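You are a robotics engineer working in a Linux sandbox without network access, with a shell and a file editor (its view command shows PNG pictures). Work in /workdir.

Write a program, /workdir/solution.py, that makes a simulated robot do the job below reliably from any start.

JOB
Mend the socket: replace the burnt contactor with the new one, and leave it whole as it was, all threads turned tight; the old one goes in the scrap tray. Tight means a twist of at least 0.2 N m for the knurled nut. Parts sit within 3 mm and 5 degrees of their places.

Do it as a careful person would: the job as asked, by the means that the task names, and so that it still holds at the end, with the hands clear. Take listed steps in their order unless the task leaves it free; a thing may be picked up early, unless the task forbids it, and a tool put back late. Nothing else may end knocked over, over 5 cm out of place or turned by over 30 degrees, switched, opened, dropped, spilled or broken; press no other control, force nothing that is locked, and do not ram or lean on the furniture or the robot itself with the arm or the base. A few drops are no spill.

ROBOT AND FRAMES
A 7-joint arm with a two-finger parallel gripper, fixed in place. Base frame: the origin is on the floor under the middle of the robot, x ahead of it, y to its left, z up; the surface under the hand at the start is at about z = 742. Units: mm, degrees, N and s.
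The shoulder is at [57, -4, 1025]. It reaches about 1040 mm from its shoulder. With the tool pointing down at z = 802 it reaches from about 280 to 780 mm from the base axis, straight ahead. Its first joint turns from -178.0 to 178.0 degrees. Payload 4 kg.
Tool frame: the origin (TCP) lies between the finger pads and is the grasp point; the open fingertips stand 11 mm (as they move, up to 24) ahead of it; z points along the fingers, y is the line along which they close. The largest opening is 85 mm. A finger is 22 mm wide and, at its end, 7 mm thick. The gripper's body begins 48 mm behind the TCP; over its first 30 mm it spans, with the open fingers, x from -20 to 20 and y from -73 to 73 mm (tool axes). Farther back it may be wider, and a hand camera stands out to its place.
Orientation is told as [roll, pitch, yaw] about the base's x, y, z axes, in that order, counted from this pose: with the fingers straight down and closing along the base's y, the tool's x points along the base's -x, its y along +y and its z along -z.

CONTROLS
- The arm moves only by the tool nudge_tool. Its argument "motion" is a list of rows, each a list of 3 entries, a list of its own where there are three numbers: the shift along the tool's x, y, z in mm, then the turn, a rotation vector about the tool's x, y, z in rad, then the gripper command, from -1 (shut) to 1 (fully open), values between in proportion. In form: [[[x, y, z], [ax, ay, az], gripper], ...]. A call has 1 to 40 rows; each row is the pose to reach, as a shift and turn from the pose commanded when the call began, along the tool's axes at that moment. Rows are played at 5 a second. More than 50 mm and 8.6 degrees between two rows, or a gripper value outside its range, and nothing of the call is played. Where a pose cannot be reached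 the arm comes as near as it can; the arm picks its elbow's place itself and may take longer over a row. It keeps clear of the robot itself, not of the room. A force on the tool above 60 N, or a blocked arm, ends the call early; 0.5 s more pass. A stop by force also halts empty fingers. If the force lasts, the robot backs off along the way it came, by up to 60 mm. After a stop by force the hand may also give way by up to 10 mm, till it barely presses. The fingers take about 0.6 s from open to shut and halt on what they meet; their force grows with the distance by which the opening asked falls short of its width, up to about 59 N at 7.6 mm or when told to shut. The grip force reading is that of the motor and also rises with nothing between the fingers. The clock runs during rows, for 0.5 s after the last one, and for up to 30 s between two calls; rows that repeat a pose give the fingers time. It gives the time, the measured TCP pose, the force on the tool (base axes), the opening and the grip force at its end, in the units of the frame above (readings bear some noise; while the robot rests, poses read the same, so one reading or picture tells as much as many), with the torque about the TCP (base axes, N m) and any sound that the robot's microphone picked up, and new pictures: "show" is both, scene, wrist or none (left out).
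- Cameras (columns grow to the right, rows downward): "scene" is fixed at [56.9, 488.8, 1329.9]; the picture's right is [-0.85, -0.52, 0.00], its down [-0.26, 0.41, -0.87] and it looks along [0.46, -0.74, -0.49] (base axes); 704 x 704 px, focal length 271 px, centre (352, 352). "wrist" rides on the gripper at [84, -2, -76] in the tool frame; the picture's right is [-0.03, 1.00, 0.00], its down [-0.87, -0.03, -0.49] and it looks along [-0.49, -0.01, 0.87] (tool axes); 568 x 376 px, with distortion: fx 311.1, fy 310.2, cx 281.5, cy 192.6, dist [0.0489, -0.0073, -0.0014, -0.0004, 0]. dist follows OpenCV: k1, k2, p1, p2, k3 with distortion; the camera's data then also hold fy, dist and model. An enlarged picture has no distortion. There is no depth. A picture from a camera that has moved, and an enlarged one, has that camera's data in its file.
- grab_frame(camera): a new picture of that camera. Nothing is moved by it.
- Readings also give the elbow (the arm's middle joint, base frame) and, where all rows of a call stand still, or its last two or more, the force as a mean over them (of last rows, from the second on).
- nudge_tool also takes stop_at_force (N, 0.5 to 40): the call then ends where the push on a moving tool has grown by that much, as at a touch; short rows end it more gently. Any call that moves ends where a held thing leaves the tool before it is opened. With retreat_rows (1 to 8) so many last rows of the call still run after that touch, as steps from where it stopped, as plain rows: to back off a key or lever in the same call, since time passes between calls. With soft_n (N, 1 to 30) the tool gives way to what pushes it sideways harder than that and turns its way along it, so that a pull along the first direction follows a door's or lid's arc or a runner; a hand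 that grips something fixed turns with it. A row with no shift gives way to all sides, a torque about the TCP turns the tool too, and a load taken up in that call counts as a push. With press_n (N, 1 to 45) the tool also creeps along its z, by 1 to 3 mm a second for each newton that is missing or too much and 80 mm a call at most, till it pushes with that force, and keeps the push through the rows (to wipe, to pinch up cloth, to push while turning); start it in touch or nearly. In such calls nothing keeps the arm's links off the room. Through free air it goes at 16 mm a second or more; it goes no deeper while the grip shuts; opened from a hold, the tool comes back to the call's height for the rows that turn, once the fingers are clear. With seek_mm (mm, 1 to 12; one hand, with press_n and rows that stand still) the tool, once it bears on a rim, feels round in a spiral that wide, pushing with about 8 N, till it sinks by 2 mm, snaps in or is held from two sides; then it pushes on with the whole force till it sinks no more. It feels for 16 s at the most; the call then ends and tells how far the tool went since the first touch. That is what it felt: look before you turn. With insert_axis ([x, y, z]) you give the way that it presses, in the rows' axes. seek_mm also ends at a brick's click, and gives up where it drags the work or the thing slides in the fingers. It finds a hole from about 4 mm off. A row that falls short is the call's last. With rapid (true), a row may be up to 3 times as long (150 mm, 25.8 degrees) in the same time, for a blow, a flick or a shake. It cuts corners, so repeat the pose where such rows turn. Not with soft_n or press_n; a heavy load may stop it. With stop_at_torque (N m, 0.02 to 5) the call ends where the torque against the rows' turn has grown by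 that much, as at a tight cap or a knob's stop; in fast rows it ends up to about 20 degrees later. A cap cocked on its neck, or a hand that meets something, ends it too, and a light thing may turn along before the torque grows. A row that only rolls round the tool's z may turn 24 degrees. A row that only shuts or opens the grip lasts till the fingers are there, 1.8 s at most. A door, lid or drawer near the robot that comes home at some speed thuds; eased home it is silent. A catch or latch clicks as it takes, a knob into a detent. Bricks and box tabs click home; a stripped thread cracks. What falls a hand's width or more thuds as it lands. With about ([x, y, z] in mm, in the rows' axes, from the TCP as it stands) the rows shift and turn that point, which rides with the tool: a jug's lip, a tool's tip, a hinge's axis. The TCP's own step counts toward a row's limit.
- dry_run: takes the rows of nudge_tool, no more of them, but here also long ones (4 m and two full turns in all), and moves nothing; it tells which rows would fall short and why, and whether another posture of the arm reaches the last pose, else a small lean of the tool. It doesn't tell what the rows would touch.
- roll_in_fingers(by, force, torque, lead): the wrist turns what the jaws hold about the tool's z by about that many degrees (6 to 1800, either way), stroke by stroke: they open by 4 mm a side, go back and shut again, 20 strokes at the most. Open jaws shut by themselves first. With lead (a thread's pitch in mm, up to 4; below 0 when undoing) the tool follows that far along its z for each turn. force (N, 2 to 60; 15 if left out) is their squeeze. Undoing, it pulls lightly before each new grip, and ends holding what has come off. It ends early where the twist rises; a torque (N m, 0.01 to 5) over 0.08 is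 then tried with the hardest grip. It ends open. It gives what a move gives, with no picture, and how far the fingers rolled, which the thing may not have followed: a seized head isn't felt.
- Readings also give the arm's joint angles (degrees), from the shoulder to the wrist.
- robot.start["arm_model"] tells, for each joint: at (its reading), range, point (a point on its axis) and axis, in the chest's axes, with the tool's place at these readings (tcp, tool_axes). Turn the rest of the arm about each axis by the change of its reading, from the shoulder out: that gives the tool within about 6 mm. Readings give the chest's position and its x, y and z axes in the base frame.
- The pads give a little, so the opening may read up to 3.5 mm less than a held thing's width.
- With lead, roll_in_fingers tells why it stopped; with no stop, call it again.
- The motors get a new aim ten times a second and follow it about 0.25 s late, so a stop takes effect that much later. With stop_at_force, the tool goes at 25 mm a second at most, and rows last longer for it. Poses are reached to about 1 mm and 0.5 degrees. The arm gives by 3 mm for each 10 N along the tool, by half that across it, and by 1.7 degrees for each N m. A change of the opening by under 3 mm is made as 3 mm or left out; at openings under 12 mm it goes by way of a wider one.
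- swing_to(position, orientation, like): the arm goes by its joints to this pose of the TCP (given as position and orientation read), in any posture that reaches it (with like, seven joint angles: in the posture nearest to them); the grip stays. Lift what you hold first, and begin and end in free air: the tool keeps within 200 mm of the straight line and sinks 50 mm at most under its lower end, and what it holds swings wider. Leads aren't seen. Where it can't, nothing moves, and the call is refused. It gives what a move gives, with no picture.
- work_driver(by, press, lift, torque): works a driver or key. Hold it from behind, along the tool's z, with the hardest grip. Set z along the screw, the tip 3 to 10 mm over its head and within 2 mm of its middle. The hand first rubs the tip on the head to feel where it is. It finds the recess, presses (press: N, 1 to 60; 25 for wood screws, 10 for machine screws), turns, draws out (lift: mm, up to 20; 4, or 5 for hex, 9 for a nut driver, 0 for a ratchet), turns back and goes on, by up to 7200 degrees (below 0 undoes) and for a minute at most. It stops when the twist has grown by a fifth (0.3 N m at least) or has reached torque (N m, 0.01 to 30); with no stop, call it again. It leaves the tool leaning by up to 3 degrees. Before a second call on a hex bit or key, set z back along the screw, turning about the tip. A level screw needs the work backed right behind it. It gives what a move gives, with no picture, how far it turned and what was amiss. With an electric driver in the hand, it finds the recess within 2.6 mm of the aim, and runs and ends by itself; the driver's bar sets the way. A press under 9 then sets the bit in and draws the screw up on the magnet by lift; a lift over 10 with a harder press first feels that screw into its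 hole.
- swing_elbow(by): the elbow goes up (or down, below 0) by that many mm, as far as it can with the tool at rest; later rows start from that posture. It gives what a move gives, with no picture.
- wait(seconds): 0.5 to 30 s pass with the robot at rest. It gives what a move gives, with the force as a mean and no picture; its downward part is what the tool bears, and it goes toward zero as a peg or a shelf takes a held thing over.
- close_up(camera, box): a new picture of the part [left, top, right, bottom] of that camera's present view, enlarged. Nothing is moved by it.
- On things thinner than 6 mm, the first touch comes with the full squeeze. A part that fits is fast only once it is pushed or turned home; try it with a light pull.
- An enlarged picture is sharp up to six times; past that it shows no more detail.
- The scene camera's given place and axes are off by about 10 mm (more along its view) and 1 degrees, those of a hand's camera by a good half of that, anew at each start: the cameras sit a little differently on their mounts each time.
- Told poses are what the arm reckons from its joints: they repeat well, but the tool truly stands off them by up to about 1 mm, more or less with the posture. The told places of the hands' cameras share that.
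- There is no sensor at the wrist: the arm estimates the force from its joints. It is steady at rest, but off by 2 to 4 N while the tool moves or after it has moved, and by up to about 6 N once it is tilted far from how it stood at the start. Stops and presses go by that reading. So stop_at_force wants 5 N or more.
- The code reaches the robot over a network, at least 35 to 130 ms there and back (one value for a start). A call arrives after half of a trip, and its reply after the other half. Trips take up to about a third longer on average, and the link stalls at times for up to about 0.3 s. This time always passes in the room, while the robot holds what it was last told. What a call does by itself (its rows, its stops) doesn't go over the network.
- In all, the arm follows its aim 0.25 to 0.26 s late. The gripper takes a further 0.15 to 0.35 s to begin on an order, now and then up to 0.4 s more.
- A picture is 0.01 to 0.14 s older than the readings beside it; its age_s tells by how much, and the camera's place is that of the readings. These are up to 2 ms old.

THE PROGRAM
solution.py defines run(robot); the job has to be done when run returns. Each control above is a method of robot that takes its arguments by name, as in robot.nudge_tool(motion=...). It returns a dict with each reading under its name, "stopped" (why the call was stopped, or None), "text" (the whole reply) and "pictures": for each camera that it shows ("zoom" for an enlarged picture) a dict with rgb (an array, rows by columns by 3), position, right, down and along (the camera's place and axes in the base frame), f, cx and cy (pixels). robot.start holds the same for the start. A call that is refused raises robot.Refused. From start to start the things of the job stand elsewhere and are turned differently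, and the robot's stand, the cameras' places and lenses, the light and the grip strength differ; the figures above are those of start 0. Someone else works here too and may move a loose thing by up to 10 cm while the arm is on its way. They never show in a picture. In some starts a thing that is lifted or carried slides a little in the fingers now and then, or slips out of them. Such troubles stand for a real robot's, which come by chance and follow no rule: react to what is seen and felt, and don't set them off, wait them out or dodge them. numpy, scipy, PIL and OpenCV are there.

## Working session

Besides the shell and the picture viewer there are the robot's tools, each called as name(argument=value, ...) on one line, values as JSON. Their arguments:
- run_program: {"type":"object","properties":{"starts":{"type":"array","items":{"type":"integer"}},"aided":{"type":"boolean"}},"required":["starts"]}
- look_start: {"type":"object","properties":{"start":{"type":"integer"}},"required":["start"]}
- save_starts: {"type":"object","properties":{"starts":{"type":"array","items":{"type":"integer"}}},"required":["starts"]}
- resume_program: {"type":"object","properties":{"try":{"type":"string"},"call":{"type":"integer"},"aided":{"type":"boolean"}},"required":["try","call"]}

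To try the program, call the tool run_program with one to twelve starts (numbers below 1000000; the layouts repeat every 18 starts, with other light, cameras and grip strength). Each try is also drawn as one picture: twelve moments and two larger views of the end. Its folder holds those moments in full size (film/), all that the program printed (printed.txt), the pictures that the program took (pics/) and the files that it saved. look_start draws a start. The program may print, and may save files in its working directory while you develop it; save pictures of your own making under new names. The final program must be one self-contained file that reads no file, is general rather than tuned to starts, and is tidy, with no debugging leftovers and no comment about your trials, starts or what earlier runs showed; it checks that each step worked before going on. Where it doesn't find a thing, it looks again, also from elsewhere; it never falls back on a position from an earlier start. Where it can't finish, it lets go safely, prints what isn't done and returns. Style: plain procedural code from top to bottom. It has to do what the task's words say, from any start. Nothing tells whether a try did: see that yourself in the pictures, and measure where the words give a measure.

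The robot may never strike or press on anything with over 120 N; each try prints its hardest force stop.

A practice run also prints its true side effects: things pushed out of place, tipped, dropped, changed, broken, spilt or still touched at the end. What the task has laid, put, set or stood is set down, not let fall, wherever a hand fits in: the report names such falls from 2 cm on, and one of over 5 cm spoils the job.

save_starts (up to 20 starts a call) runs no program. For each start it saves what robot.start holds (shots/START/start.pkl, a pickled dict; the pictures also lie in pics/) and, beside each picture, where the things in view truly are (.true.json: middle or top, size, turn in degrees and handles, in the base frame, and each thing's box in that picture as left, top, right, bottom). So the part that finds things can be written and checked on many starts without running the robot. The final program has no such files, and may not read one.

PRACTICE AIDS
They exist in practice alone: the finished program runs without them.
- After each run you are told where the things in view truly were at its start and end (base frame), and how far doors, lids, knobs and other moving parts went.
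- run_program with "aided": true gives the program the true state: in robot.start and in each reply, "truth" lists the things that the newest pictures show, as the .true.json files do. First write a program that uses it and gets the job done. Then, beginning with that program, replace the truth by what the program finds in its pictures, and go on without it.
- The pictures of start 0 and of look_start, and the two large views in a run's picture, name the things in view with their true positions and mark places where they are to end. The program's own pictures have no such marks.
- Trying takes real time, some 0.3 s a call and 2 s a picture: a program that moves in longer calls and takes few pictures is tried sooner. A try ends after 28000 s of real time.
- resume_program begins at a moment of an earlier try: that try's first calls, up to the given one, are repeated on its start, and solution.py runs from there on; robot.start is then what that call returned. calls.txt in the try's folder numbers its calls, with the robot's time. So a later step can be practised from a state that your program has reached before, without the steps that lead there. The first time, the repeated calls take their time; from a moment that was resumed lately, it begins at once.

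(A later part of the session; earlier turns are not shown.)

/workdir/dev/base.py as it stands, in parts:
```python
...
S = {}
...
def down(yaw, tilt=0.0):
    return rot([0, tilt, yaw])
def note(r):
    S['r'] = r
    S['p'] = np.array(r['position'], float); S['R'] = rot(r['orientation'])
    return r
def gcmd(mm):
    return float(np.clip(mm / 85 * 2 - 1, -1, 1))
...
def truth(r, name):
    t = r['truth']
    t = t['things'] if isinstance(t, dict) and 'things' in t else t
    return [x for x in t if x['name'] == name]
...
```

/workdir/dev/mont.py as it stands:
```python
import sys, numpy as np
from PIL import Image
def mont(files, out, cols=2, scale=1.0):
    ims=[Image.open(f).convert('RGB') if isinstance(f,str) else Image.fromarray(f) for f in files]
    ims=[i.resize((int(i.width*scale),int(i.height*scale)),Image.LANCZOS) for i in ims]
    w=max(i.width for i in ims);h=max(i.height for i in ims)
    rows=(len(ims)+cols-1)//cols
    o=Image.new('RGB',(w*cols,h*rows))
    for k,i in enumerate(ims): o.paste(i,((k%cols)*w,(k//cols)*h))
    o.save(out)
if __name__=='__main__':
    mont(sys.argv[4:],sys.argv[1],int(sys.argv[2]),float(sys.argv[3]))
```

```bash
cd /workdir; cat runs/003_start0/printed.txt | sed -e 's/joint angles: \[[^]]*\] |//' -e "s/joints allow a turn about the tool's z of//" | head -48 | cut -c1-420
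```

```text
move [420 150 790] -> [419.6, 150.6, 789.8] [0.1, 0.1, -4.6] F [-0.1, -0.2, 2.3] M [0.09, -0.27, -0.05] op 85.3 0.0 None t 2.0
move [420 150 790] -> [420.3, 149.1, 790.7] [-0.2, -0.2, -5.5] F [-0.2, 1.0, 0.9] M [-0.1, -0.09, 0.06] op 85.3 0.1 None t 2.7
move [420 150 790] -> [420.1, 150.2, 789.1] [0.2, 0.1, -4.9] F [0.3, -0.2, 2.0] M [0.0, -0.14, -0.06] op 85.3 0.0 None t 3.5
move [420 150 790] -> [420.1, 150.1, 790.5] [0.2, 0.1, -4.9] F [0.7, -0.4, 1.0] M [0.01, 0.01, -0.15] op 85.3 0.1 None t 4.2
move [420 150 775] -> [419.4, 150.1, 775.0] [-0.2, -0.2, -4.9] F [0.3, -0.6, 3.1] M [0.13, -0.22, 0.13] op 85.3 0.0 None t 5.8
move [420 150 745] -> [420.1, 149.9, 752.9] [-0.1, -0.2, -4.9] F [0.8, -0.6, 3.1] M [0.21, -0.06, 0.05] op 85.3 0.7 stopped in row 27: the force on the tool changed by as much as was asked; the commanded pose now lies on the row's line, as far along as the tool got t 11.9
   >> clock: 11.9 | position: [420.1, 149.9, 752.9] | orientation: [-0.1, -0.2, -4.9] | wrist_force: [0.8, -0.6, 3.1] | moment: [0.21, -0.06, 0.05] | opening: 85.3 | finger_force: 0.7 |  : [360.0, -90.0] | stopped in row 27: the force on the tool changed by as much as was asked; the commanded pose now lies on the row's line, as far along as the tool got
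   >> clock: 12.9 | position: [420.1, 149.9, 753.0] | orientation: [-0.2, -0.2, -4.9] | wrist_force: [0.6, -0.6, 2.8] | mean force: [0.71, -0.55, 2.8] | moment: [0.23, -0.07, 0.06] | opening: 85.3 | finger_force: 0.3 | joint angles: [-2.5, 46.0, -36.8, 116.7, 50.4, 34.3, 105.3]
   >> clock: 13.7 | position: [419.7, 150.1, 757.5] | orientation: [-0.2, -0.2, -4.9] | wrist_force: [1.1, 0.2, -0.4] | moment: [0.12, -0.06, -0.09] | opening: 85.3 | finger_force: 0.1 |  : [360.0, -90.0]
move [420 150 775] -> [420.5, 150.4, 775.0] [-0.1, 0.3, -5.4] F [-0.6, -0.5, -0.5] M [0.21, -0.35, -0.01] op 65.2 0.1 None t 15.2
move [420 150 745] -> [420.4, 150.3, 759.7] [0.1, 0.1, -5.0] F [0.2, 0.4, 2.3] M [-0.07, -0.25, 0.12] op 65.2 0.0 stopped in row 19: the force on the tool changed by as much as was asked; the commanded pose now lies on the row's line, as far along as the tool got t 19.7
   >> clock: 19.7 | position: [420.4, 150.3, 759.7] | orientation: [0.1, 0.1, -5.0] | wrist_force: [0.2, 0.4, 2.3] | moment: [-0.07, -0.25, 0.12] | opening: 65.2 | finger_force: 0.0 |  : [360.0, -90.0] | stopped in row 19: the force on the tool changed by as much as was asked; the commanded pose now lies on the row's line, as far along as the tool got
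   >> clock: 20.8 | position: [420.4, 150.1, 759.7] | orientation: [0.1, 0.1, -5.0] | wrist_force: [0.0, 0.3, 2.2] | mean force: [0.15, 0.4, 2.18] | moment: [-0.07, -0.27, 0.13] | opening: 65.2 | finger_force: 0.1 | joint angles: [-3.7, 45.6, -38.1, 116.3, 49.2, 35.5, 106.6]
   >> clock: 21.6 | position: [420.5, 148.9, 764.6] | orientation: [0.1, 0.1, -5.0] | wrist_force: [0.8, 0.9, 0.0] | moment: [-0.36, 0.09, 0.04] | opening: 65.2 | finger_force: 0.0 |  : [360.0, -90.0]
move [420 150 775] -> [419.4, 150.7, 775.1] [0.1, 0.1, -5.0] F [1.5, -0.1, -0.2] M [0.08, -0.06, 0.0] op 50.4 0.0 None t 23.1
move [420 150 745] -> [419.7, 150.6, 763.0] [0.1, 0.1, -5.0] F [0.3, -1.0, 2.5] M [0.11, -0.17, 0.11] op 50.4 0.0 stopped in row 15: the force on the tool changed by as much as was asked; the commanded pose now lies on the row's line, as far along as the tool got t 26.8
   >> clock: 26.8 | position: [419.7, 150.6, 763.0] | orientation: [0.1, 0.1, -5.0] | wrist_force: [0.3, -1.0, 2.5] | moment: [0.11, -0.17, 0.11] | opening: 50.4 | finger_force: 0.0 |  : [360.0, -90.0] | stopped in row 15: the force on the tool changed by as much as was asked; the commanded pose now lies on the row's line, as far along as the tool got
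   >> clock: 27.9 | position: [419.6, 150.6, 763.0] | orientation: [0.1, 0.1, -5.0] | wrist_force: [0.3, -1.2, 2.3] | mean force: [0.25, -1.15, 2.34] | moment: [0.12, -0.15, 0.11] | opening: 50.4 | finger_force: 0.0 | joint angles: [-3.9, 45.2, -38.6, 116.3, 48.7, 35.9, 106.8]
   >> clock: 28.6 | position: [420.3, 150.6, 768.0] | orientation: [0.1, 0.1, -5.0] | wrist_force: [0.2, -1.6, -0.4] | moment: [0.17, -0.2, 0.09] | opening: 50.4 | finger_force: 0.1 |  : [360.0, -90.0]
move [420 150 775] -> [420.2, 150.3, 775.0] [0.1, 0.0, -5.0] F [0.9, -0.1, -1.3] M [-0.15, -0.12, -0.02] op 40.5 0.0 None t 30.2
move [420 150 745] -> [419.9, 149.8, 764.7] [-0.3, -0.2, -5.0] F [0.2, 0.3, 2.8] M [-0.37, -0.17, 0.03] op 40.5 0.1 stopped in row 13: the force on the tool changed by as much as was asked; the commanded pose now lies on the row's line, as far along as the tool got t 33.4
   >> clock: 33.4 | position: [419.9, 149.8, 764.7] | orientation: [-0.3, -0.2, -5.0] | wrist_force: [0.2, 0.3, 2.8] | moment: [-0.37, -0.17, 0.03] | opening: 40.5 | finger_force: 0.1 |  : [360.0, -90.0] | stopped in row 13: the force on the tool changed by as much as was asked; the commanded pose now lies on the row's line, as far along as the tool got
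   >> clock: 34.4 | position: [419.9, 149.9, 764.7] | orientation: [-0.3, -0.2, -5.0] | wrist_force: [0.1, 0.5, 2.4] | mean force: [0.13, 0.47, 2.54] | moment: [-0.38, -0.17, 0.03] | opening: 40.5 | finger_force: 0.0 | joint angles: [-3.5, 44.9, -38.4, 116.3, 48.8, 36.2, 106.4]
   >> clock: 35.2 | position: [419.7, 149.9, 769.8] | orientation: [-0.3, -0.2, -5.0] | wrist_force: [0.9, 0.3, -0.6] | moment: [-0.14, 0.08, -0.08] | opening: 40.5 | finger_force: 0.2 |  : [360.0, -90.0]
move [420 150 775] -> [419.2, 150.1, 775.0] [0.1, 0.1, -5.0] F [-0.1, -0.6, -0.9] M [0.11, -0.23, -0.17] op 28.4 0.1 None t 36.8
move [420 150 745] -> [419.6, 149.9, 765.7] [0.1, 0.1, -5.0] F [0.5, 0.7, 3.3] M [0.06, -0.08, -0.15] op 28.4 0.1 stopped in row 11: the force on the tool changed by as much as was asked; the commanded pose now lies on the row's line, as far along as the tool got t 39.5
   >> clock: 39.5 | position: [419.6, 149.9, 765.7] | orientation: [0.1, 0.1, -5.0] | wrist_force: [0.5, 0.7, 3.3] | moment: [0.06, -0.08, -0.15] | opening: 28.4 | finger_force: 0.1 |  : [360.0, -90.0] | stopped in row 11: the force on the tool changed by as much as was asked; the commanded pose now lies on the row's line, as far along as the tool got
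   >> clock: 40.6 | position: [419.7, 149.9, 765.7] | orientation: [0.1, 0.1, -5.0] | wrist_force: [0.6, 0.7, 3.1] | mean force: [0.57, 0.68, 3.06] | moment: [0.05, -0.07, -0.15] | opening: 28.4 | finger_force: 0.1 | joint angles: [-4.2, 44.9, -39.0, 116.3, 48.4, 36.3, 107.1]
   >> clock: 41.4 | position: [420.5, 150.4, 770.9] | orientation: [0.1, 0.0, -5.0] | wrist_force: [-0.6, 0.2, -0.7] | moment: [0.05, -0.39, -0.04] | opening: 28.4 | finger_force: 0.2 |  : [360.0, -90.0]
move [420 150 775] -> [419.8, 149.9, 774.4] [0.1, 0.0, -5.0] F [0.5, -0.2, -1.6] M [0.1, -0.17, -0.06] op 0.0 42.6 None t 42.9
move [420 150 745] -> [419.5, 149.6, 765.8] [0.1, 0.0, -5.0] F [0.4, -0.3, 2.9] M [0.03, -0.3, 0.2] op 0.0 43.1 stopped in row 11: the force on the tool changed by as much as was asked; the commanded pose now lies on the row's line, as far along as the tool got t 45.8
   >> clock: 45.8 | position: [419.5, 149.6, 765.8] | orientation: [0.1, 0.0, -5.0] | wrist_force: [0.4, -0.3, 2.9] | moment: [0.03, -0.3, 0.2] | opening: 0.0 | finger_force: 43.1 |  : [360.0, -90.0] | stopped in row 11: the force on the tool changed by as much as was asked; the commanded pose now lies on the row's line, as far along as the tool got
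   >> clock: 46.8 | position: [419.6, 149.6, 765.8] | orientation: [0.1, 0.0, -5.0] | wrist_force: [0.5, -0.4, 2.8] | mean force: [0.55, -0.34, 2.73] | moment: [0.05, -0.3, 0.21] | opening: 0.0 | finger_force: 42.7 | joint angles: [-4.3, 44.8, -39.0, 116.4, 48.5, 36.2, 107.1]
   >> clock: 47.6 | position: [419.6, 149.4, 770.8] | orientation: [0.1, 0.0, -5.0] | wrist_force: [0.7, -1.0, -0.3] | moment: [0.21, -0.17, -0.07] | opening: 0.0 | finger_force: 42.3 |  : [360.0, -90.0]
move [420 150 900] -> [420.1, 150.4, 900.3] [-0.1, 0.0, -5.0] F [1.1, 0.5, -1.7] M [-0.15, -0.01, 0.06] op 45.6 0.0 None t 49.0
move [599 125 890] -> [599.1, 124.9, 889.0] [-0.2, 0.3, -5.0] F [-0.6, 0.0, 0.8] M [0.04, -0.27, 0.15] op 45.6 0.1 None t 50.7
move [599 125 890] -> [599.1, 125.0, 891.3] [0.1, -0.3, -5.0] F [0.0, 0.4, -1.2] M [0.01, -0.17, -0.01] op 45.6 0.1 None t 51.4
move [599 125 890] -> [599.4, 125.2, 889.8] [0.1, -0.2, -5.0] F [0.7, 0.3, -0.5] M [0.02, -0.09, 0.03] op 45.6 0.1 None t 52.2
move [599 125 855] -> [598.2, 125.7, 855.5] [-0.2, 0.1, -5.0] F [0.8, -0.6, 1.3] M [0.03, -0.11, -0.13] op 45.6 0.0 None t 53.0
move [599 125 855] -> [599.8, 124.0, 854.0] [-0.2, 0.2, -5.0] F [0.3, 0.9, 1.8] M [-0.25, -0.14, -0.08] op 45.6 0.0 None t 53.7
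   >> clock: 90.3 | position: [599.3, 124.7, 855.9] | orientation: [-0.4, 0.2, -4.7] | wrist_force: [-0.8, -0.6, 1.8] | mean force: [-0.79, -0.51, 1.71] | moment: [0.16, -0.31, 0.09] | opening: 41.6 | finger_force: 0.0 |  fingers rolled: -360.0 | strokes: 3
[{'name': 'knurled nut', 'centre': [607.0, 216.0, 829.0], 'size': [28.0, 28.0, 29.0], 'yaw': -95.0, 'tilt': 0, 'foot_top_z': [814.0, 843.0]}, {'name': 'knurled nut', 'centre': [599.0, 125.0, 831.0], 'size': [28.0, 28.0, 29.0], 'yaw': 46.0, 'tilt': 0, 'foot_top_z': [817.0, 846.0]}]
   >> clock: 160.9 | position: [599.0, 124.2, 857.5] | orientation: [0.2, -0.4, -4.0] | wrist_force: [0.5, 0.0, 1.3] | mean force: [0.4, -0.22, 1.26] | moment: [0.17, -0.19, 0.02] | opening: 41.6 | finger_force: 0.1 |  fingers rolled: -720.0 | strokes: 5
[{'name': 'knurled nut', 'centre': [607.0, 216.0, 829.0], 'size': [28.0, 28.0, 29.0], 'yaw': -95.0, 'tilt': 0, 'foot_top_z': [814.0, 843.0]}, {'name': 'knurled nut', 'centre': [599.0, 125.0, 833.0], 'size': [28.0, 28.0, 29.0], 'yaw': 48.0, 'tilt': 0, 'foot_top_z': [819.0, 848.0]}]
   >> clock: 230.6 | position: [598.6, 124.3, 860.6] | orientation: [0.8, 0.0, -3.1] | wrist_force: [-0.1, 0.0, 0.8] | mean force: [-0.01, 0.05, 0.48] | moment: [0.14, -0.18, 0.14] | opening: 41.6 | finger_force: 0.0 |  fingers rolled: -720.0 | strokes: 5
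[{'name': 'knurled nut', 'centre': [607.0, 216.0, 829.0], 'size': [28.0, 28.0, 29.0], 'yaw': -95.0, 'tilt': 0, 'foot_top_z': [814.0, 843.0]}, {'name': 'knurled nut', 'centre': [599.0, 125.0, 836.0], 'size': [28.0, 28.0, 29.0], 'yaw': 49.0, 'tilt': 0, 'foot_top_z': [821.0, 850.0]}]
   >> clock: 288.3 | position: [599.9, 123.8, 862.3] | orientation: [-0.6, 0.8, 178.8] | wrist_force: [0.8, 0.2, 0.6] | mean force: [0.74, 0.37, 0.35] | moment: [-0.02, 0.06, 0.08] | opening: 41.6 | finger_force: 0.0 |  fingers rolled: -239.0 | strokes: 6 | stopped: it turns too hard, or the strokes slip, at about 1.95 N m
[{'name': 'knurled nut', 'centre': [607.0, 216.0, 829.0], 'size': [28.0, 28.0, 29.0], 'yaw': -95.0, 'tilt': 0, 'foot_top_z': [814.0, 843.0]}, {'name': 'knurled nut', 'centre': [599.0, 125.0, 836.0], 'size': [28.0, 28.0, 29.0], 'yaw': -102.0, 'tilt': 0, 'foot_top_z': [822.0, 850.0]}]
```

```bash
cd /workdir && ls runs/003_start0/pics/*.png runs/003_start0/film; python3 dev/mont.py pics/m.png 4 0.5 $(ls runs/003_start0/pics/*zoom*.png) $(ls runs/003_start0/pics/*wrist*.png | tail -1)
```

```text
runs/003_start0/pics/000_scene.png
runs/003_start0/pics/000_wrist.png
runs/003_start0/pics/043_wrist.png
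runs/003_start0/pics/044_zoom.png
runs/003_start0/pics/047_zoom.png
runs/003_start0/pics/050_zoom.png
runs/003_start0/pics/053_zoom.png
runs/003_start0/pics/056_zoom.png
runs/003_start0/pics/059_zoom.png
runs/003_start0/pics/062_zoom.png

runs/003_start0/film:
00_0s.png
01_6s.png
02_20s.png
03_27s.png
04_33s.png
05_46s.png
06_51s.png
07_161s.png
08_231s.png
09_288s.png
10_330s.png
11_330s.png
```

View /workdir/pics/m.png

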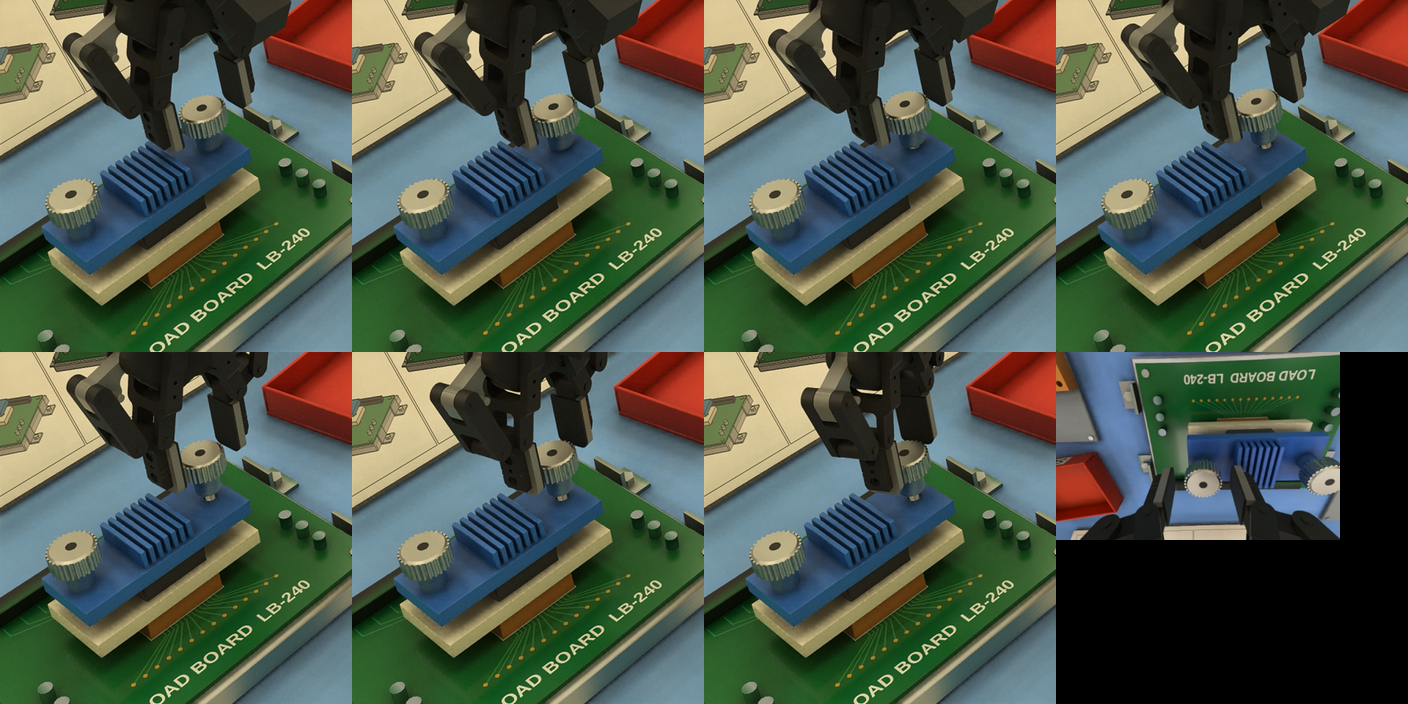

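View /workdir/runs/003_start0/film.png

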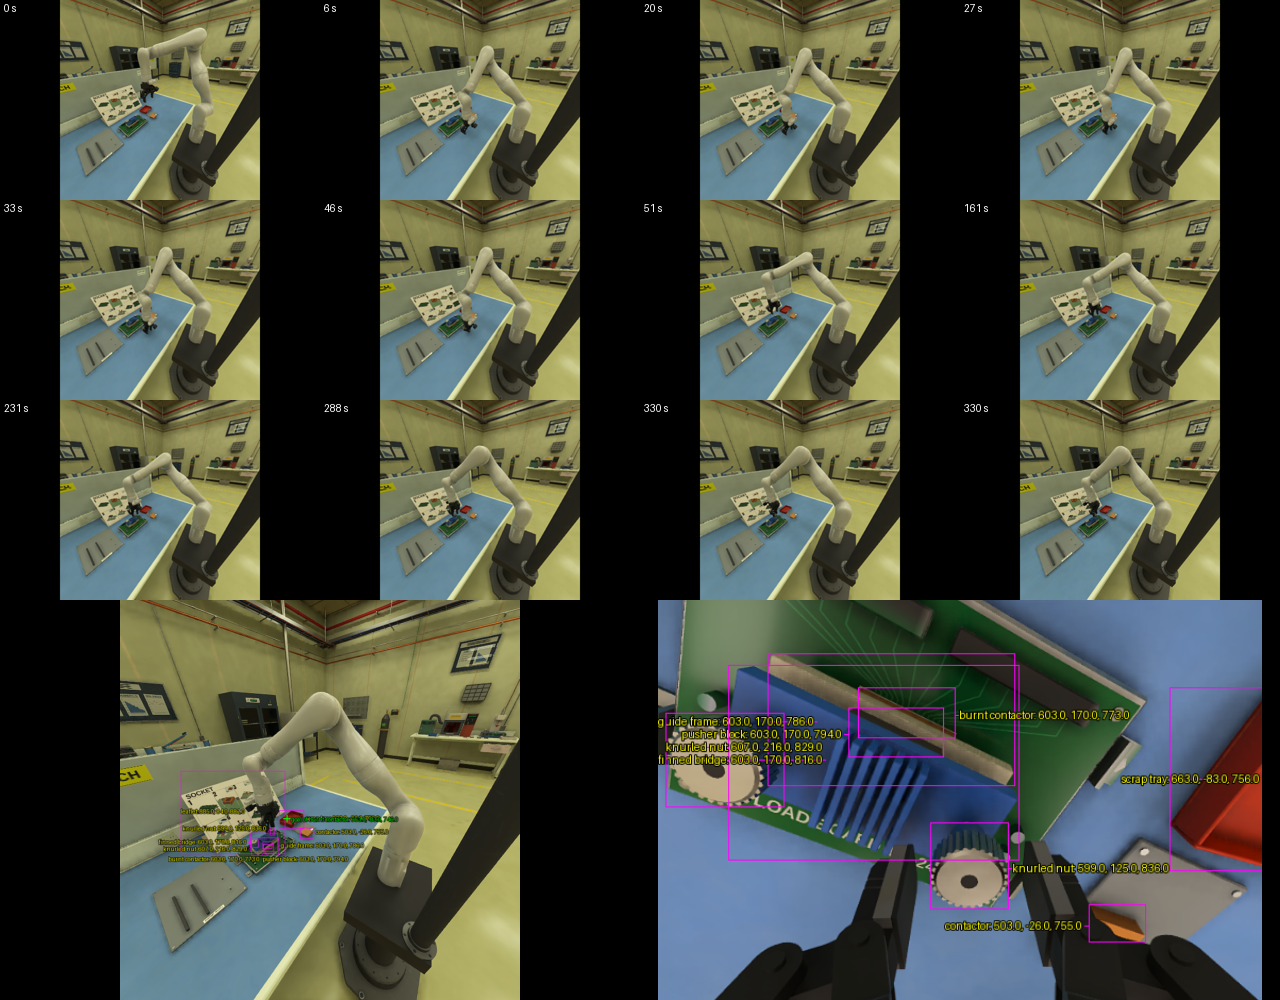

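```bash
cd /workdir && tail -16 runs/003_start0/calls.txt; cat >> dev/base.py <<'EOF'
def tail(r):
    L = r['text'].split('\n')
    print('   >>', ' | '.join(l for l in L if not l.startswith(('chest','elbow','joint'))))
def raw(robot, d=(0,0,0), w=(0,0,0), g=None, n=1, hold=0, **kw):
    if g is not None: S['g'] = gcmd(g)
    d = np.array(d, float); w = np.radians(np.array(w, float))
    rows = [[list(d * i / n), list(w * i / n), S['g']] for i in range(1, n + 1)]
    rows += [rows[-1]] * hold
    r = note(robot.nudge_tool(motion=rows, **kw)); print('raw', d, np.degrees(w), g, kw); tail(r)
    return r
EOF
cat dev/base.py - > solution.py <<'EOF'
def run(robot):
    note(robot.start); S['g'] = 0
    raw(robot, g=24, hold=4)
    for i in range(4):
        raw(robot, d=(0,0,-1), hold=2)
    r = robot.close_up(camera='scene', box=[240, 385, 290, 435]); print(truth(r, 'knurled nut'))
    raw(robot, w=(0,0,-20), n=4, hold=2, stop_at_torque=0.5)
    r = robot.close_up(camera='scene', box=[240, 385, 290, 435]); print(truth(r, 'knurled nut'))
    raw(robot, d=(0,0,-20), n=20, hold=2, stop_at_force=12)
    r = robot.close_up(camera='scene', box=[240, 385, 290, 435]); print(truth(r, 'knurled nut'))
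EOF
```

```text
33 53.0 s nudge_tool
34 53.7 s nudge_tool
35 53.8 s grab_frame
36 53.9 s close_up
37 90.3 s roll_in_fingers
38 90.4 s close_up
39 160.9 s roll_in_fingers
40 161.0 s close_up
41 230.6 s roll_in_fingers
42 230.7 s close_up
43 288.3 s roll_in_fingers
44 288.4 s close_up
45 309.4 s roll_in_fingers
46 309.5 s close_up
47 329.9 s roll_in_fingers
48 330.0 s close_up
```

resume_program(try="003_start0", call=44, aided=true)

```text
start 0: the program ran to its end; ended at 304 s after 10 calls; force stops 0; side effects: wj socket nut1 is still touched; picture: runs/004_start0/film.png
truly, at the start (base frame, mm): contactor middle [503.0, -26.0, 755.0], turned 178.0 degrees; guide frame middle [603.0, 170.0, 786.0], turned -95.0 degrees; pusher block middle [603.0, 170.0, 794.0], turned -95.0 degrees; finned bridge middle [603.0, 170.0, 816.0], turned -95.0 degrees; knurled nut middle [607.0, 216.0, 829.0], turned -95.0 degrees; knurled nut middle [599.0, 125.0, 830.0], turned 46.0 degrees; burnt contactor middle [603.0, 170.0, 773.0], turned -95.0 degrees; scrap top [663.0, -83.0, 746.0], turned -86.0 degrees; scrap tray middle [663.0, -83.0, 756.0], turned -86.0 degrees
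truly, at the end (base frame, mm): contactor middle [503.0, -26.0, 755.0], turned 178.0 degrees; guide frame middle [603.0, 170.0, 786.0], turned -95.0 degrees; pusher block middle [603.0, 170.0, 794.0], turned -95.0 degrees; finned bridge middle [603.0, 170.0, 816.0], turned -95.0 degrees; knurled nut middle [607.0, 216.0, 829.0], turned -95.0 degrees; knurled nut middle [599.0, 124.0, 860.0], turned -82.0 degrees; burnt contactor middle [603.0, 170.0, 773.0], turned -95.0 degrees; scrap top [663.0, -83.0, 746.0], turned -86.0 degrees; scrap tray middle [663.0, -83.0, 756.0], turned -86.0 degrees; leaflet middle [885.0, 84.0, 882.0], turned -94.0 degrees
 | moment: [0.1, 0.04, 0.07] | opening: 28.0 | finger_force: 20.7
raw [ 0.  0. -1.] [0. 0. 0.] None {}
   >> clock: 292.3 | position: [599.7, 124.3, 862.5] | orientation: [-0.6, 0.8, 178.8] | wrist_force: [0.7, 0.8, -1.1] | mean force: [0.58, 1.06, 0.79] | moment: [0.09, -0.01, 0.07] | opening: 28.0 | finger_force: 20.2
raw [ 0.  0. -1.] [0. 0. 0.] None {}
   >> clock: 293.4 | position: [600.1, 124.3, 864.5] | orientation: [-0.6, 0.8, 178.8] | wrist_force: [0.6, 0.0, 0.1] | mean force: [0.66, 0.03, 0.1] | moment: [0.22, 0.04, 0.02] | opening: 28.0 | finger_force: 20.4
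raw [ 0.  0. -1.] [0. 0. 0.] None {}
   >> clock: 294.6 | position: [600.0, 123.9, 865.8] | orientation: [-0.6, 0.8, 178.8] | wrist_force: [-0.1, 0.2, -0.6] | mean force: [0.04, 0.26, -0.5] | moment: [0.12, -0.11, -0.01] | opening: 28.0 | finger_force: 20.0
raw [ 0.  0. -1.] [0. 0. 0.] None {}
   >> clock: 296.5 | position: [599.8, 123.8, 865.6] | orientation: [-0.6, 0.8, 178.8] | wrist_force: [0.7, 0.5, 0.2] | mean force: [0.49, 0.27, -0.67] | moment: [0.04, 0.0, -0.08] | opening: 28.0 | finger_force: 20.7
[{'name': 'knurled nut', 'centre': [607.0, 216.0, 829.0], 'size': [28.0, 28.0, 29.0], 'yaw': -95.0, 'tilt': 0, 'foot_top_z': [814.0, 843.0]}, {'name': 'knurled nut', 'centre': [599.0, 124.0, 839.0], 'size': [28.0, 28.0, 29.0], 'yaw': -102.0, 'tilt': 0, 'foot_top_z': [825.0, 854.0]}]
raw [0. 0. 0.] [  0.   0. -20.] None {'stop_at_torque': 0.5}
   >> clock: 298.4 | position: [599.6, 124.0, 866.2] | orientation: [-0.2, 0.9, -161.2] | wrist_force: [1.2, 0.2, 0.1] | mean force: [1.01, 0.19, 0.24] | moment: [-0.04, 0.05, -0.06] | opening: 28.0 | finger_force: 20.3
[{'name': 'knurled nut', 'centre': [607.0, 216.0, 829.0], 'size': [28.0, 28.0, 29.0], 'yaw': -95.0, 'tilt': 0, 'foot_top_z': [814.0, 843.0]}, {'name': 'knurled nut', 'centre': [599.0, 124.0, 840.0], 'size': [28.0, 28.0, 29.0], 'yaw': -82.0, 'tilt': 0, 'foot_top_z': [825.0, 854.0]}]
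raw [  0.   0. -20.] [0. 0. 0.] None {'stop_at_force': 12}
   >> clock: 303.4 | position: [599.2, 124.0, 886.2] | orientation: [-0.2, 0.9, -161.3] | wrist_force: [1.1, 0.3, -1.2] | mean force: [0.75, 0.22, -1.28] | moment: [-0.15, -0.09, 0.01] | opening: 28.0 | finger_force: 20.2
[{'name': 'knurled nut', 'centre': [607.0, 216.0, 829.0], 'size': [28.0, 28.0, 29.0], 'yaw': -95.0, 'tilt': 0, 'foot_top_z': [814.0, 843.0]}, {'name': 'knurled nut', 'centre': [599.0, 124.0, 860.0], 'size': [28.0, 28.0, 29.0], 'yaw': -82.0, 'tilt': 0, 'foot_top_z': [845.0, 875.0]}]
```

```bash
cd /workdir && cat dev/base.py - > solution.py <<'EOF'
def run(robot):
    note(robot.start); S['g'] = 1
    r = robot.dry_run(motion=[[[0,0,10],[0,0,0],1]]); print(r)
    r = robot.dry_run(motion=[[[-400,0,200],[0,0,0],1]]); print(r)
    P = np.array([600,170,900.]); R = down(-95)
    r = note(robot.swing_to(position=list(P), orientation=[0,0,-95], like=[15,40,0,80,0,60,70])); print(r['text']); print(r.keys())
    def go(d, n=1, hold=0, **kw):
        nonlocal P
        d = np.array(d, float); P = P + d
        rows = [[list(R.T @ d * i / n), [0,0,0], 1] for i in range(1, n+1)]; rows += [rows[-1]]*hold
        r = robot.nudge_tool(motion=rows, **kw)
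        print(d, n, hold, 'err', np.round(r['position'] - P, 1), np.round(np.array(r['orientation']) - [0,0,-95], 1), r['wrist_force'], r['moment'], r['clock'])
    go([0,0,0], hold=3); go([0,0,0], hold=10)
    for i in range(6): go([0,0,-3])
    go([0,0,0], hold=10)
    for i in range(3): go([0,0,3])
    for i in range(8): go([0.3,0,0])
    for i in range(8): go([-0.3,0,0])
    for i in range(8): go([0,0.3,0])
    for i in range(4): go([0,0,-5], n=10)
    for i in range(3):
        go([0,0,20]); go([0,0,-20], n=4)
    for i in range(3):
        go([-100,0,0], n=3); go([100,0,0], n=3)
EOF
```

```text
(no output)
```

run_program(starts=[0,18], aided=true)

```text
start 0: the program ran to its end; ended at 64 s after 55 calls; force stops 0; side effects: none; picture: runs/005_start0/film.png
truly, at the start (base frame, mm): contactor middle [503.0, -26.0, 755.0], turned 178.0 degrees; guide frame middle [603.0, 170.0, 786.0], turned -95.0 degrees; pusher block middle [603.0, 170.0, 794.0], turned -95.0 degrees; finned bridge middle [603.0, 170.0, 816.0], turned -95.0 degrees; knurled nut middle [607.0, 216.0, 829.0], turned -95.0 degrees; knurled nut middle [599.0, 125.0, 830.0], turned 46.0 degrees; burnt contactor middle [603.0, 170.0, 773.0], turned -95.0 degrees; scrap top [663.0, -83.0, 746.0], turned -86.0 degrees; scrap tray middle [663.0, -83.0, 756.0], turned -86.0 degrees
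truly, at the end (base frame, mm): contactor middle [503.0, -26.0, 755.0], turned 178.0 degrees; guide frame middle [603.0, 170.0, 786.0], turned -95.0 degrees; pusher block middle [603.0, 170.0, 794.0], turned -95.0 degrees; finned bridge middle [603.0, 170.0, 816.0], turned -95.0 degrees; knurled nut middle [607.0, 216.0, 829.0], turned -95.0 degrees; knurled nut middle [599.0, 125.0, 830.0], turned 46.0 degrees; burnt contactor middle [603.0, 170.0, 773.0], turned -95.0 degrees; scrap top [663.0, -83.0, 746.0], turned -86.0 degrees; scrap tray middle [663.0, -83.0, 756.0], turned -86.0 degrees; leaflet middle [885.0, 84.0, 882.0], turned -94.0 degrees
 -0.04] 30.1
[-0.3  0.   0. ] 1 0 err [ 0.3  0.3 -0.4] [-0.1  0.   0. ] [0.6, 0.1, 0.4] [-0.27, -0.02, -0.04] 30.8
[0.  0.3 0. ] 1 0 err [ 0.3  0.  -0.3] [-0.1  0.   0. ] [0.6, 0.0, 0.3] [-0.25, -0.02, -0.03] 31.6
[0.  0.3 0. ] 1 0 err [ 0.3 -0.3 -0.4] [-0.1  0.   0. ] [0.6, 0.1, 0.4] [-0.26, -0.02, -0.03] 32.3
[0.  0.3 0. ] 1 0 err [-0.3  0.3 -0.3] [-0.1  0.   0. ] [0.7, 0.0, 1.0] [-0.13, -0.08, -0.13] 33.1
[0.  0.3 0. ] 1 0 err [-0.2 -0.   0. ] [-0.1  0.   0. ] [0.8, 0.0, 1.0] [-0.14, -0.08, -0.14] 33.9
[0.  0.3 0. ] 1 0 err [-0.2 -0.3 -0.1] [-0.1  0.   0. ] [0.9, -0.2, 1.1] [-0.12, -0.06, -0.14] 34.6
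[0.  0.3 0. ] 1 0 err [ 0.6 -0.3 -0.4] [-0.1  0.   0. ] [0.7, -0.5, 0.9] [-0.05, -0.08, -0.13] 35.4
[0.  0.3 0. ] 1 0 err [-0.1  0.2 -0.5] [-0.1  0.  -0.1] [0.5, -0.9, 1.7] [-0.02, -0.05, -0.01] 36.3
[0.  0.3 0. ] 1 0 err [-0.1 -0.1 -0.2] [-0.1  0.   0. ] [0.6, -0.9, 1.6] [-0.03, -0.05, -0.01] 37.1
[ 0.  0. -5.] 10 0 err [-0.1 -0.3  0.1] [-0.1  0.   0. ] [-0.3, 0.5, 2.0] [-0.15, -0.16, 0.1] 39.7
[ 0.  0. -5.] 10 0 err [-0.2 -0.1  0.3] [-0.1  0.   0. ] [0.2, 0.3, 3.3] [-0.1, -0.24, 0.15] 42.2
[ 0.  0. -5.] 10 0 err [ 0.1 -0.1 -0.5] [-0.1  0.   0. ] [1.0, 0.7, 3.5] [-0.12, -0.2, 0.2] 44.8
[ 0.  0. -5.] 10 0 err [-0.2 -0.2  0. ] [-0.1  0.   0. ] [1.4, 0.3, 2.4] [-0.19, -0.11, 0.05] 47.4
[ 0.  0. 20.] 1 0 err [-0.1 -0.3 -0.3] [-0.1  0.   0. ] [0.8, -0.5, -0.6] [0.17, -0.15, -0.12] 48.1
[  0.   0. -20.] 4 0 err [ 0.1 -0.  -0.8] [-0.2  0.   0. ] [0.0, -0.3, 2.0] [0.07, -0.29, -0.18] 49.5
[ 0.  0. 20.] 1 0 err [-0.1 -0.1  0. ] [-0.1  0.   0. ] [0.3, -0.1, 0.0] [0.02, -0.18, 0.13] 50.2
[  0.   0. -20.] 4 0 err [0.2 0.1 0. ] [-0.2  0.   0. ] [0.1, 0.3, 2.6] [0.09, -0.26, 0.15] 51.6
[ 0.  0. 20.] 1 0 err [0.4 0.5 0.9] [0. 0. 0.] [0.1, 1.2, -0.9] [-0.25, -0.23, 0.06] 52.4
[  0.   0. -20.] 4 0 err [ 0.   0.2 -0.3] [-0.2  0.   0. ] [0.3, 0.6, 2.3] [-0.18, -0.19, 0.05] 53.8
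[-100.    0.    0.] 3 0 err [0.  0.2 0.5] [0. 0. 0.] [1.3, 0.6, -0.1] [-0.06, -0.08, -0.04] 55.1
[100.   0.   0.] 3 0 err [ 0.5 -0.2 -0.5] [-0.3  0.   0. ] [-0.7, -0.5, 1.6] [0.07, -0.26, 0.04] 56.2
[-100.    0.    0.] 3 0 err [ 1.4 -0.6 -0.1] [-0.1  0.  -0.1] [-0.4, 0.9, 0.9] [-0.11, -0.12, -0.02] 58.1
[100.   0.   0.] 3 0 err [-0.1  0.5 -0.1] [-0.1  0.   0. ] [0.7, 0.3, 0.5] [0.01, -0.18, 0.04] 60.1
[-100.    0.    0.] 3 0 err [ 0.7 -0.2 -0.2] [-0.1  0.  -0.1] [0.5, 0.5, 1.3] [0.01, -0.11, 0.09] 62.0
[100.   0.   0.] 3 0 err [0.3 0.1 0.1] [-0.1  0.   0. ] [-0.1, -0.6, 2.0] [-0.06, -0.12, 0.02] 63.9

start 18: the program ran to its end; ended at 59 s after 55 calls; force stops 0; side effects: none; picture: runs/005_start18/film.png
truly, at the start (base frame, mm): contactor middle [503.0, -26.0, 755.0], turned 178.0 degrees; guide frame middle [603.0, 170.0, 786.0], turned -95.0 degrees; pusher block middle [603.0, 170.0, 794.0], turned -95.0 degrees; finned bridge middle [603.0, 170.0, 816.0], turned -95.0 degrees; knurled nut middle [607.0, 216.0, 829.0], turned -95.0 degrees; knurled nut middle [599.0, 125.0, 830.0], turned 46.0 degrees; burnt contactor middle [603.0, 170.0, 773.0], turned -95.0 degrees; scrap top [663.0, -83.0, 746.0], turned -86.0 degrees
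truly, at the end (base frame, mm): contactor middle [503.0, -26.0, 755.0], turned 178.0 degrees; guide frame middle [603.0, 170.0, 786.0], turned -95.0 degrees; finned bridge middle [603.0, 170.0, 816.0], turned -95.0 degrees; knurled nut middle [607.0, 216.0, 829.0], turned -95.0 degrees; knurled nut middle [599.0, 125.0, 830.0], turned 46.0 degrees; scrap top [663.0, -83.0, 746.0], turned -86.0 degrees; scrap tray middle [663.0, -83.0, 756.0], turned -86.0 degrees; leaflet middle [885.0, 84.0, 882.0], turned -94.0 degrees
0.3  0.   0. ] 1 0 err [0.6 0.1 0.3] [-0.2  0.   0.2] [-0.7, 1.7, 0.1] [-0.25, -0.04, -0.16] 29.7
[0.  0.3 0. ] 1 0 err [-0.2  0.4  0.1] [-0.2  0.   0.3] [-0.8, 1.7, 0.2] [-0.24, -0.03, -0.15] 30.5
[0.  0.3 0. ] 1 0 err [-0.2 -0.   0.2] [-0.1  0.   0.2] [-0.8, 1.6, 0.2] [-0.23, -0.03, -0.16] 31.2
[0.  0.3 0. ] 1 0 err [-0.2 -0.3  0.1] [-0.2  0.   0.2] [-0.8, 1.7, 0.2] [-0.24, -0.03, -0.16] 31.9
[0.  0.3 0. ] 1 0 err [0.6 0.3 0.1] [-0.2  0.   0.2] [-0.7, 1.1, 0.2] [-0.19, -0.06, -0.19] 32.7
[0.  0.3 0. ] 1 0 err [ 0.6 -0.1  0.1] [-0.2  0.   0.2] [-0.7, 1.2, 0.2] [-0.2, -0.06, -0.18] 33.4
[0.  0.3 0. ] 1 0 err [ 0.6 -0.4  0.2] [-0.2  0.   0.2] [-0.8, 1.2, 0.3] [-0.21, -0.07, -0.18] 34.2
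[0.  0.3 0. ] 1 0 err [-0.2 -0.   0.1] [-0.2  0.   0.2] [-0.4, 1.4, 0.5] [-0.21, -0.02, -0.21] 34.9
[0.  0.3 0. ] 1 0 err [-0.2 -0.4  0.2] [-0.1  0.   0.2] [-0.4, 1.5, 0.5] [-0.22, -0.02, -0.21] 35.7
[ 0.  0. -5.] 10 0 err [0.2 0.4 0.6] [-0.2  0.   0.2] [-0.3, 1.0, 0.7] [-0.25, -0.11, -0.13] 38.2
[ 0.  0. -5.] 10 0 err [0.  0.4 0.1] [-0.2  0.   0.2] [-0.7, 1.6, 1.3] [-0.35, -0.16, -0.13] 40.8
[ 0.  0. -5.] 10 0 err [ 0.   0.5 -0.3] [-0.2  0.   0.2] [0.0, 1.2, 1.2] [-0.19, -0.03, -0.14] 43.3
[ 0.  0. -5.] 10 0 err [ 0.1 -0.1 -0.3] [-0.2  0.   0.2] [0.2, 1.0, 0.9] [-0.1, -0.11, -0.11] 45.8
[ 0.  0. 20.] 1 0 err [-0.1 -0.2 -0.4] [-0.1  0.   0.2] [-1.2, 0.9, -0.7] [-0.03, -0.18, -0.06] 46.6
[  0.   0. -20.] 4 0 err [ 0.3 -0.3 -0.2] [-0.2  0.   0.2] [0.3, 0.0, 1.0] [0.0, 0.17, -0.06] 47.9
[ 0.  0. 20.] 1 0 err [ 0.2 -0.4  0. ] [-0.1  0.   0.2] [-0.6, -0.3, 0.6] [-0.01, 0.0, -0.2] 48.7
[  0.   0. -20.] 4 0 err [ 0.8 -0.2 -0.2] [-0.2  0.   0.2] [-1.8, 0.1, 1.0] [-0.02, -0.28, -0.07] 50.0
[ 0.  0. 20.] 1 0 err [ 0.3 -0.3  0.3] [-0.1  0.   0.2] [-2.3, 0.1, 0.4] [0.08, -0.37, -0.15] 50.8
[  0.   0. -20.] 4 0 err [-0.1  0.2 -0.3] [-0.2  0.   0.2] [-1.3, 0.9, 1.1] [-0.01, -0.18, -0.07] 52.1
[-100.    0.    0.] 3 0 err [-0.3  0.1  0.6] [0.1 0.1 0.3] [-0.8, -0.4, 0.2] [0.18, -0.14, -0.02] 53.2
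[100.   0.   0.] 3 0 err [ 0.9 -0.2  0.1] [-0.3  0.   0.3] [-1.3, 0.2, -0.2] [-0.08, -0.2, -0.07] 54.4
[-100.    0.    0.] 3 0 err [0.1 0.5 0. ] [0.  0.1 0.1] [-1.1, 0.6, -0.7] [-0.06, -0.14, -0.14] 55.7
[100.   0.   0.] 3 0 err [ 0.4 -0.3 -0.2] [-0.3  0.   0.1] [-1.5, -0.9, 0.5] [0.22, -0.2, -0.08] 56.8
[-100.    0.    0.] 3 0 err [0.  0.2 0.4] [0.1 0.1 0.1] [-0.9, 0.2, 0.8] [0.0, -0.12, -0.13] 58.0
[100.   0.   0.] 3 0 err [0.2 0.2 0.3] [-0.3  0.   0.1] [-0.8, 1.1, -0.3] [-0.29, -0.14, -0.04] 59.1
```

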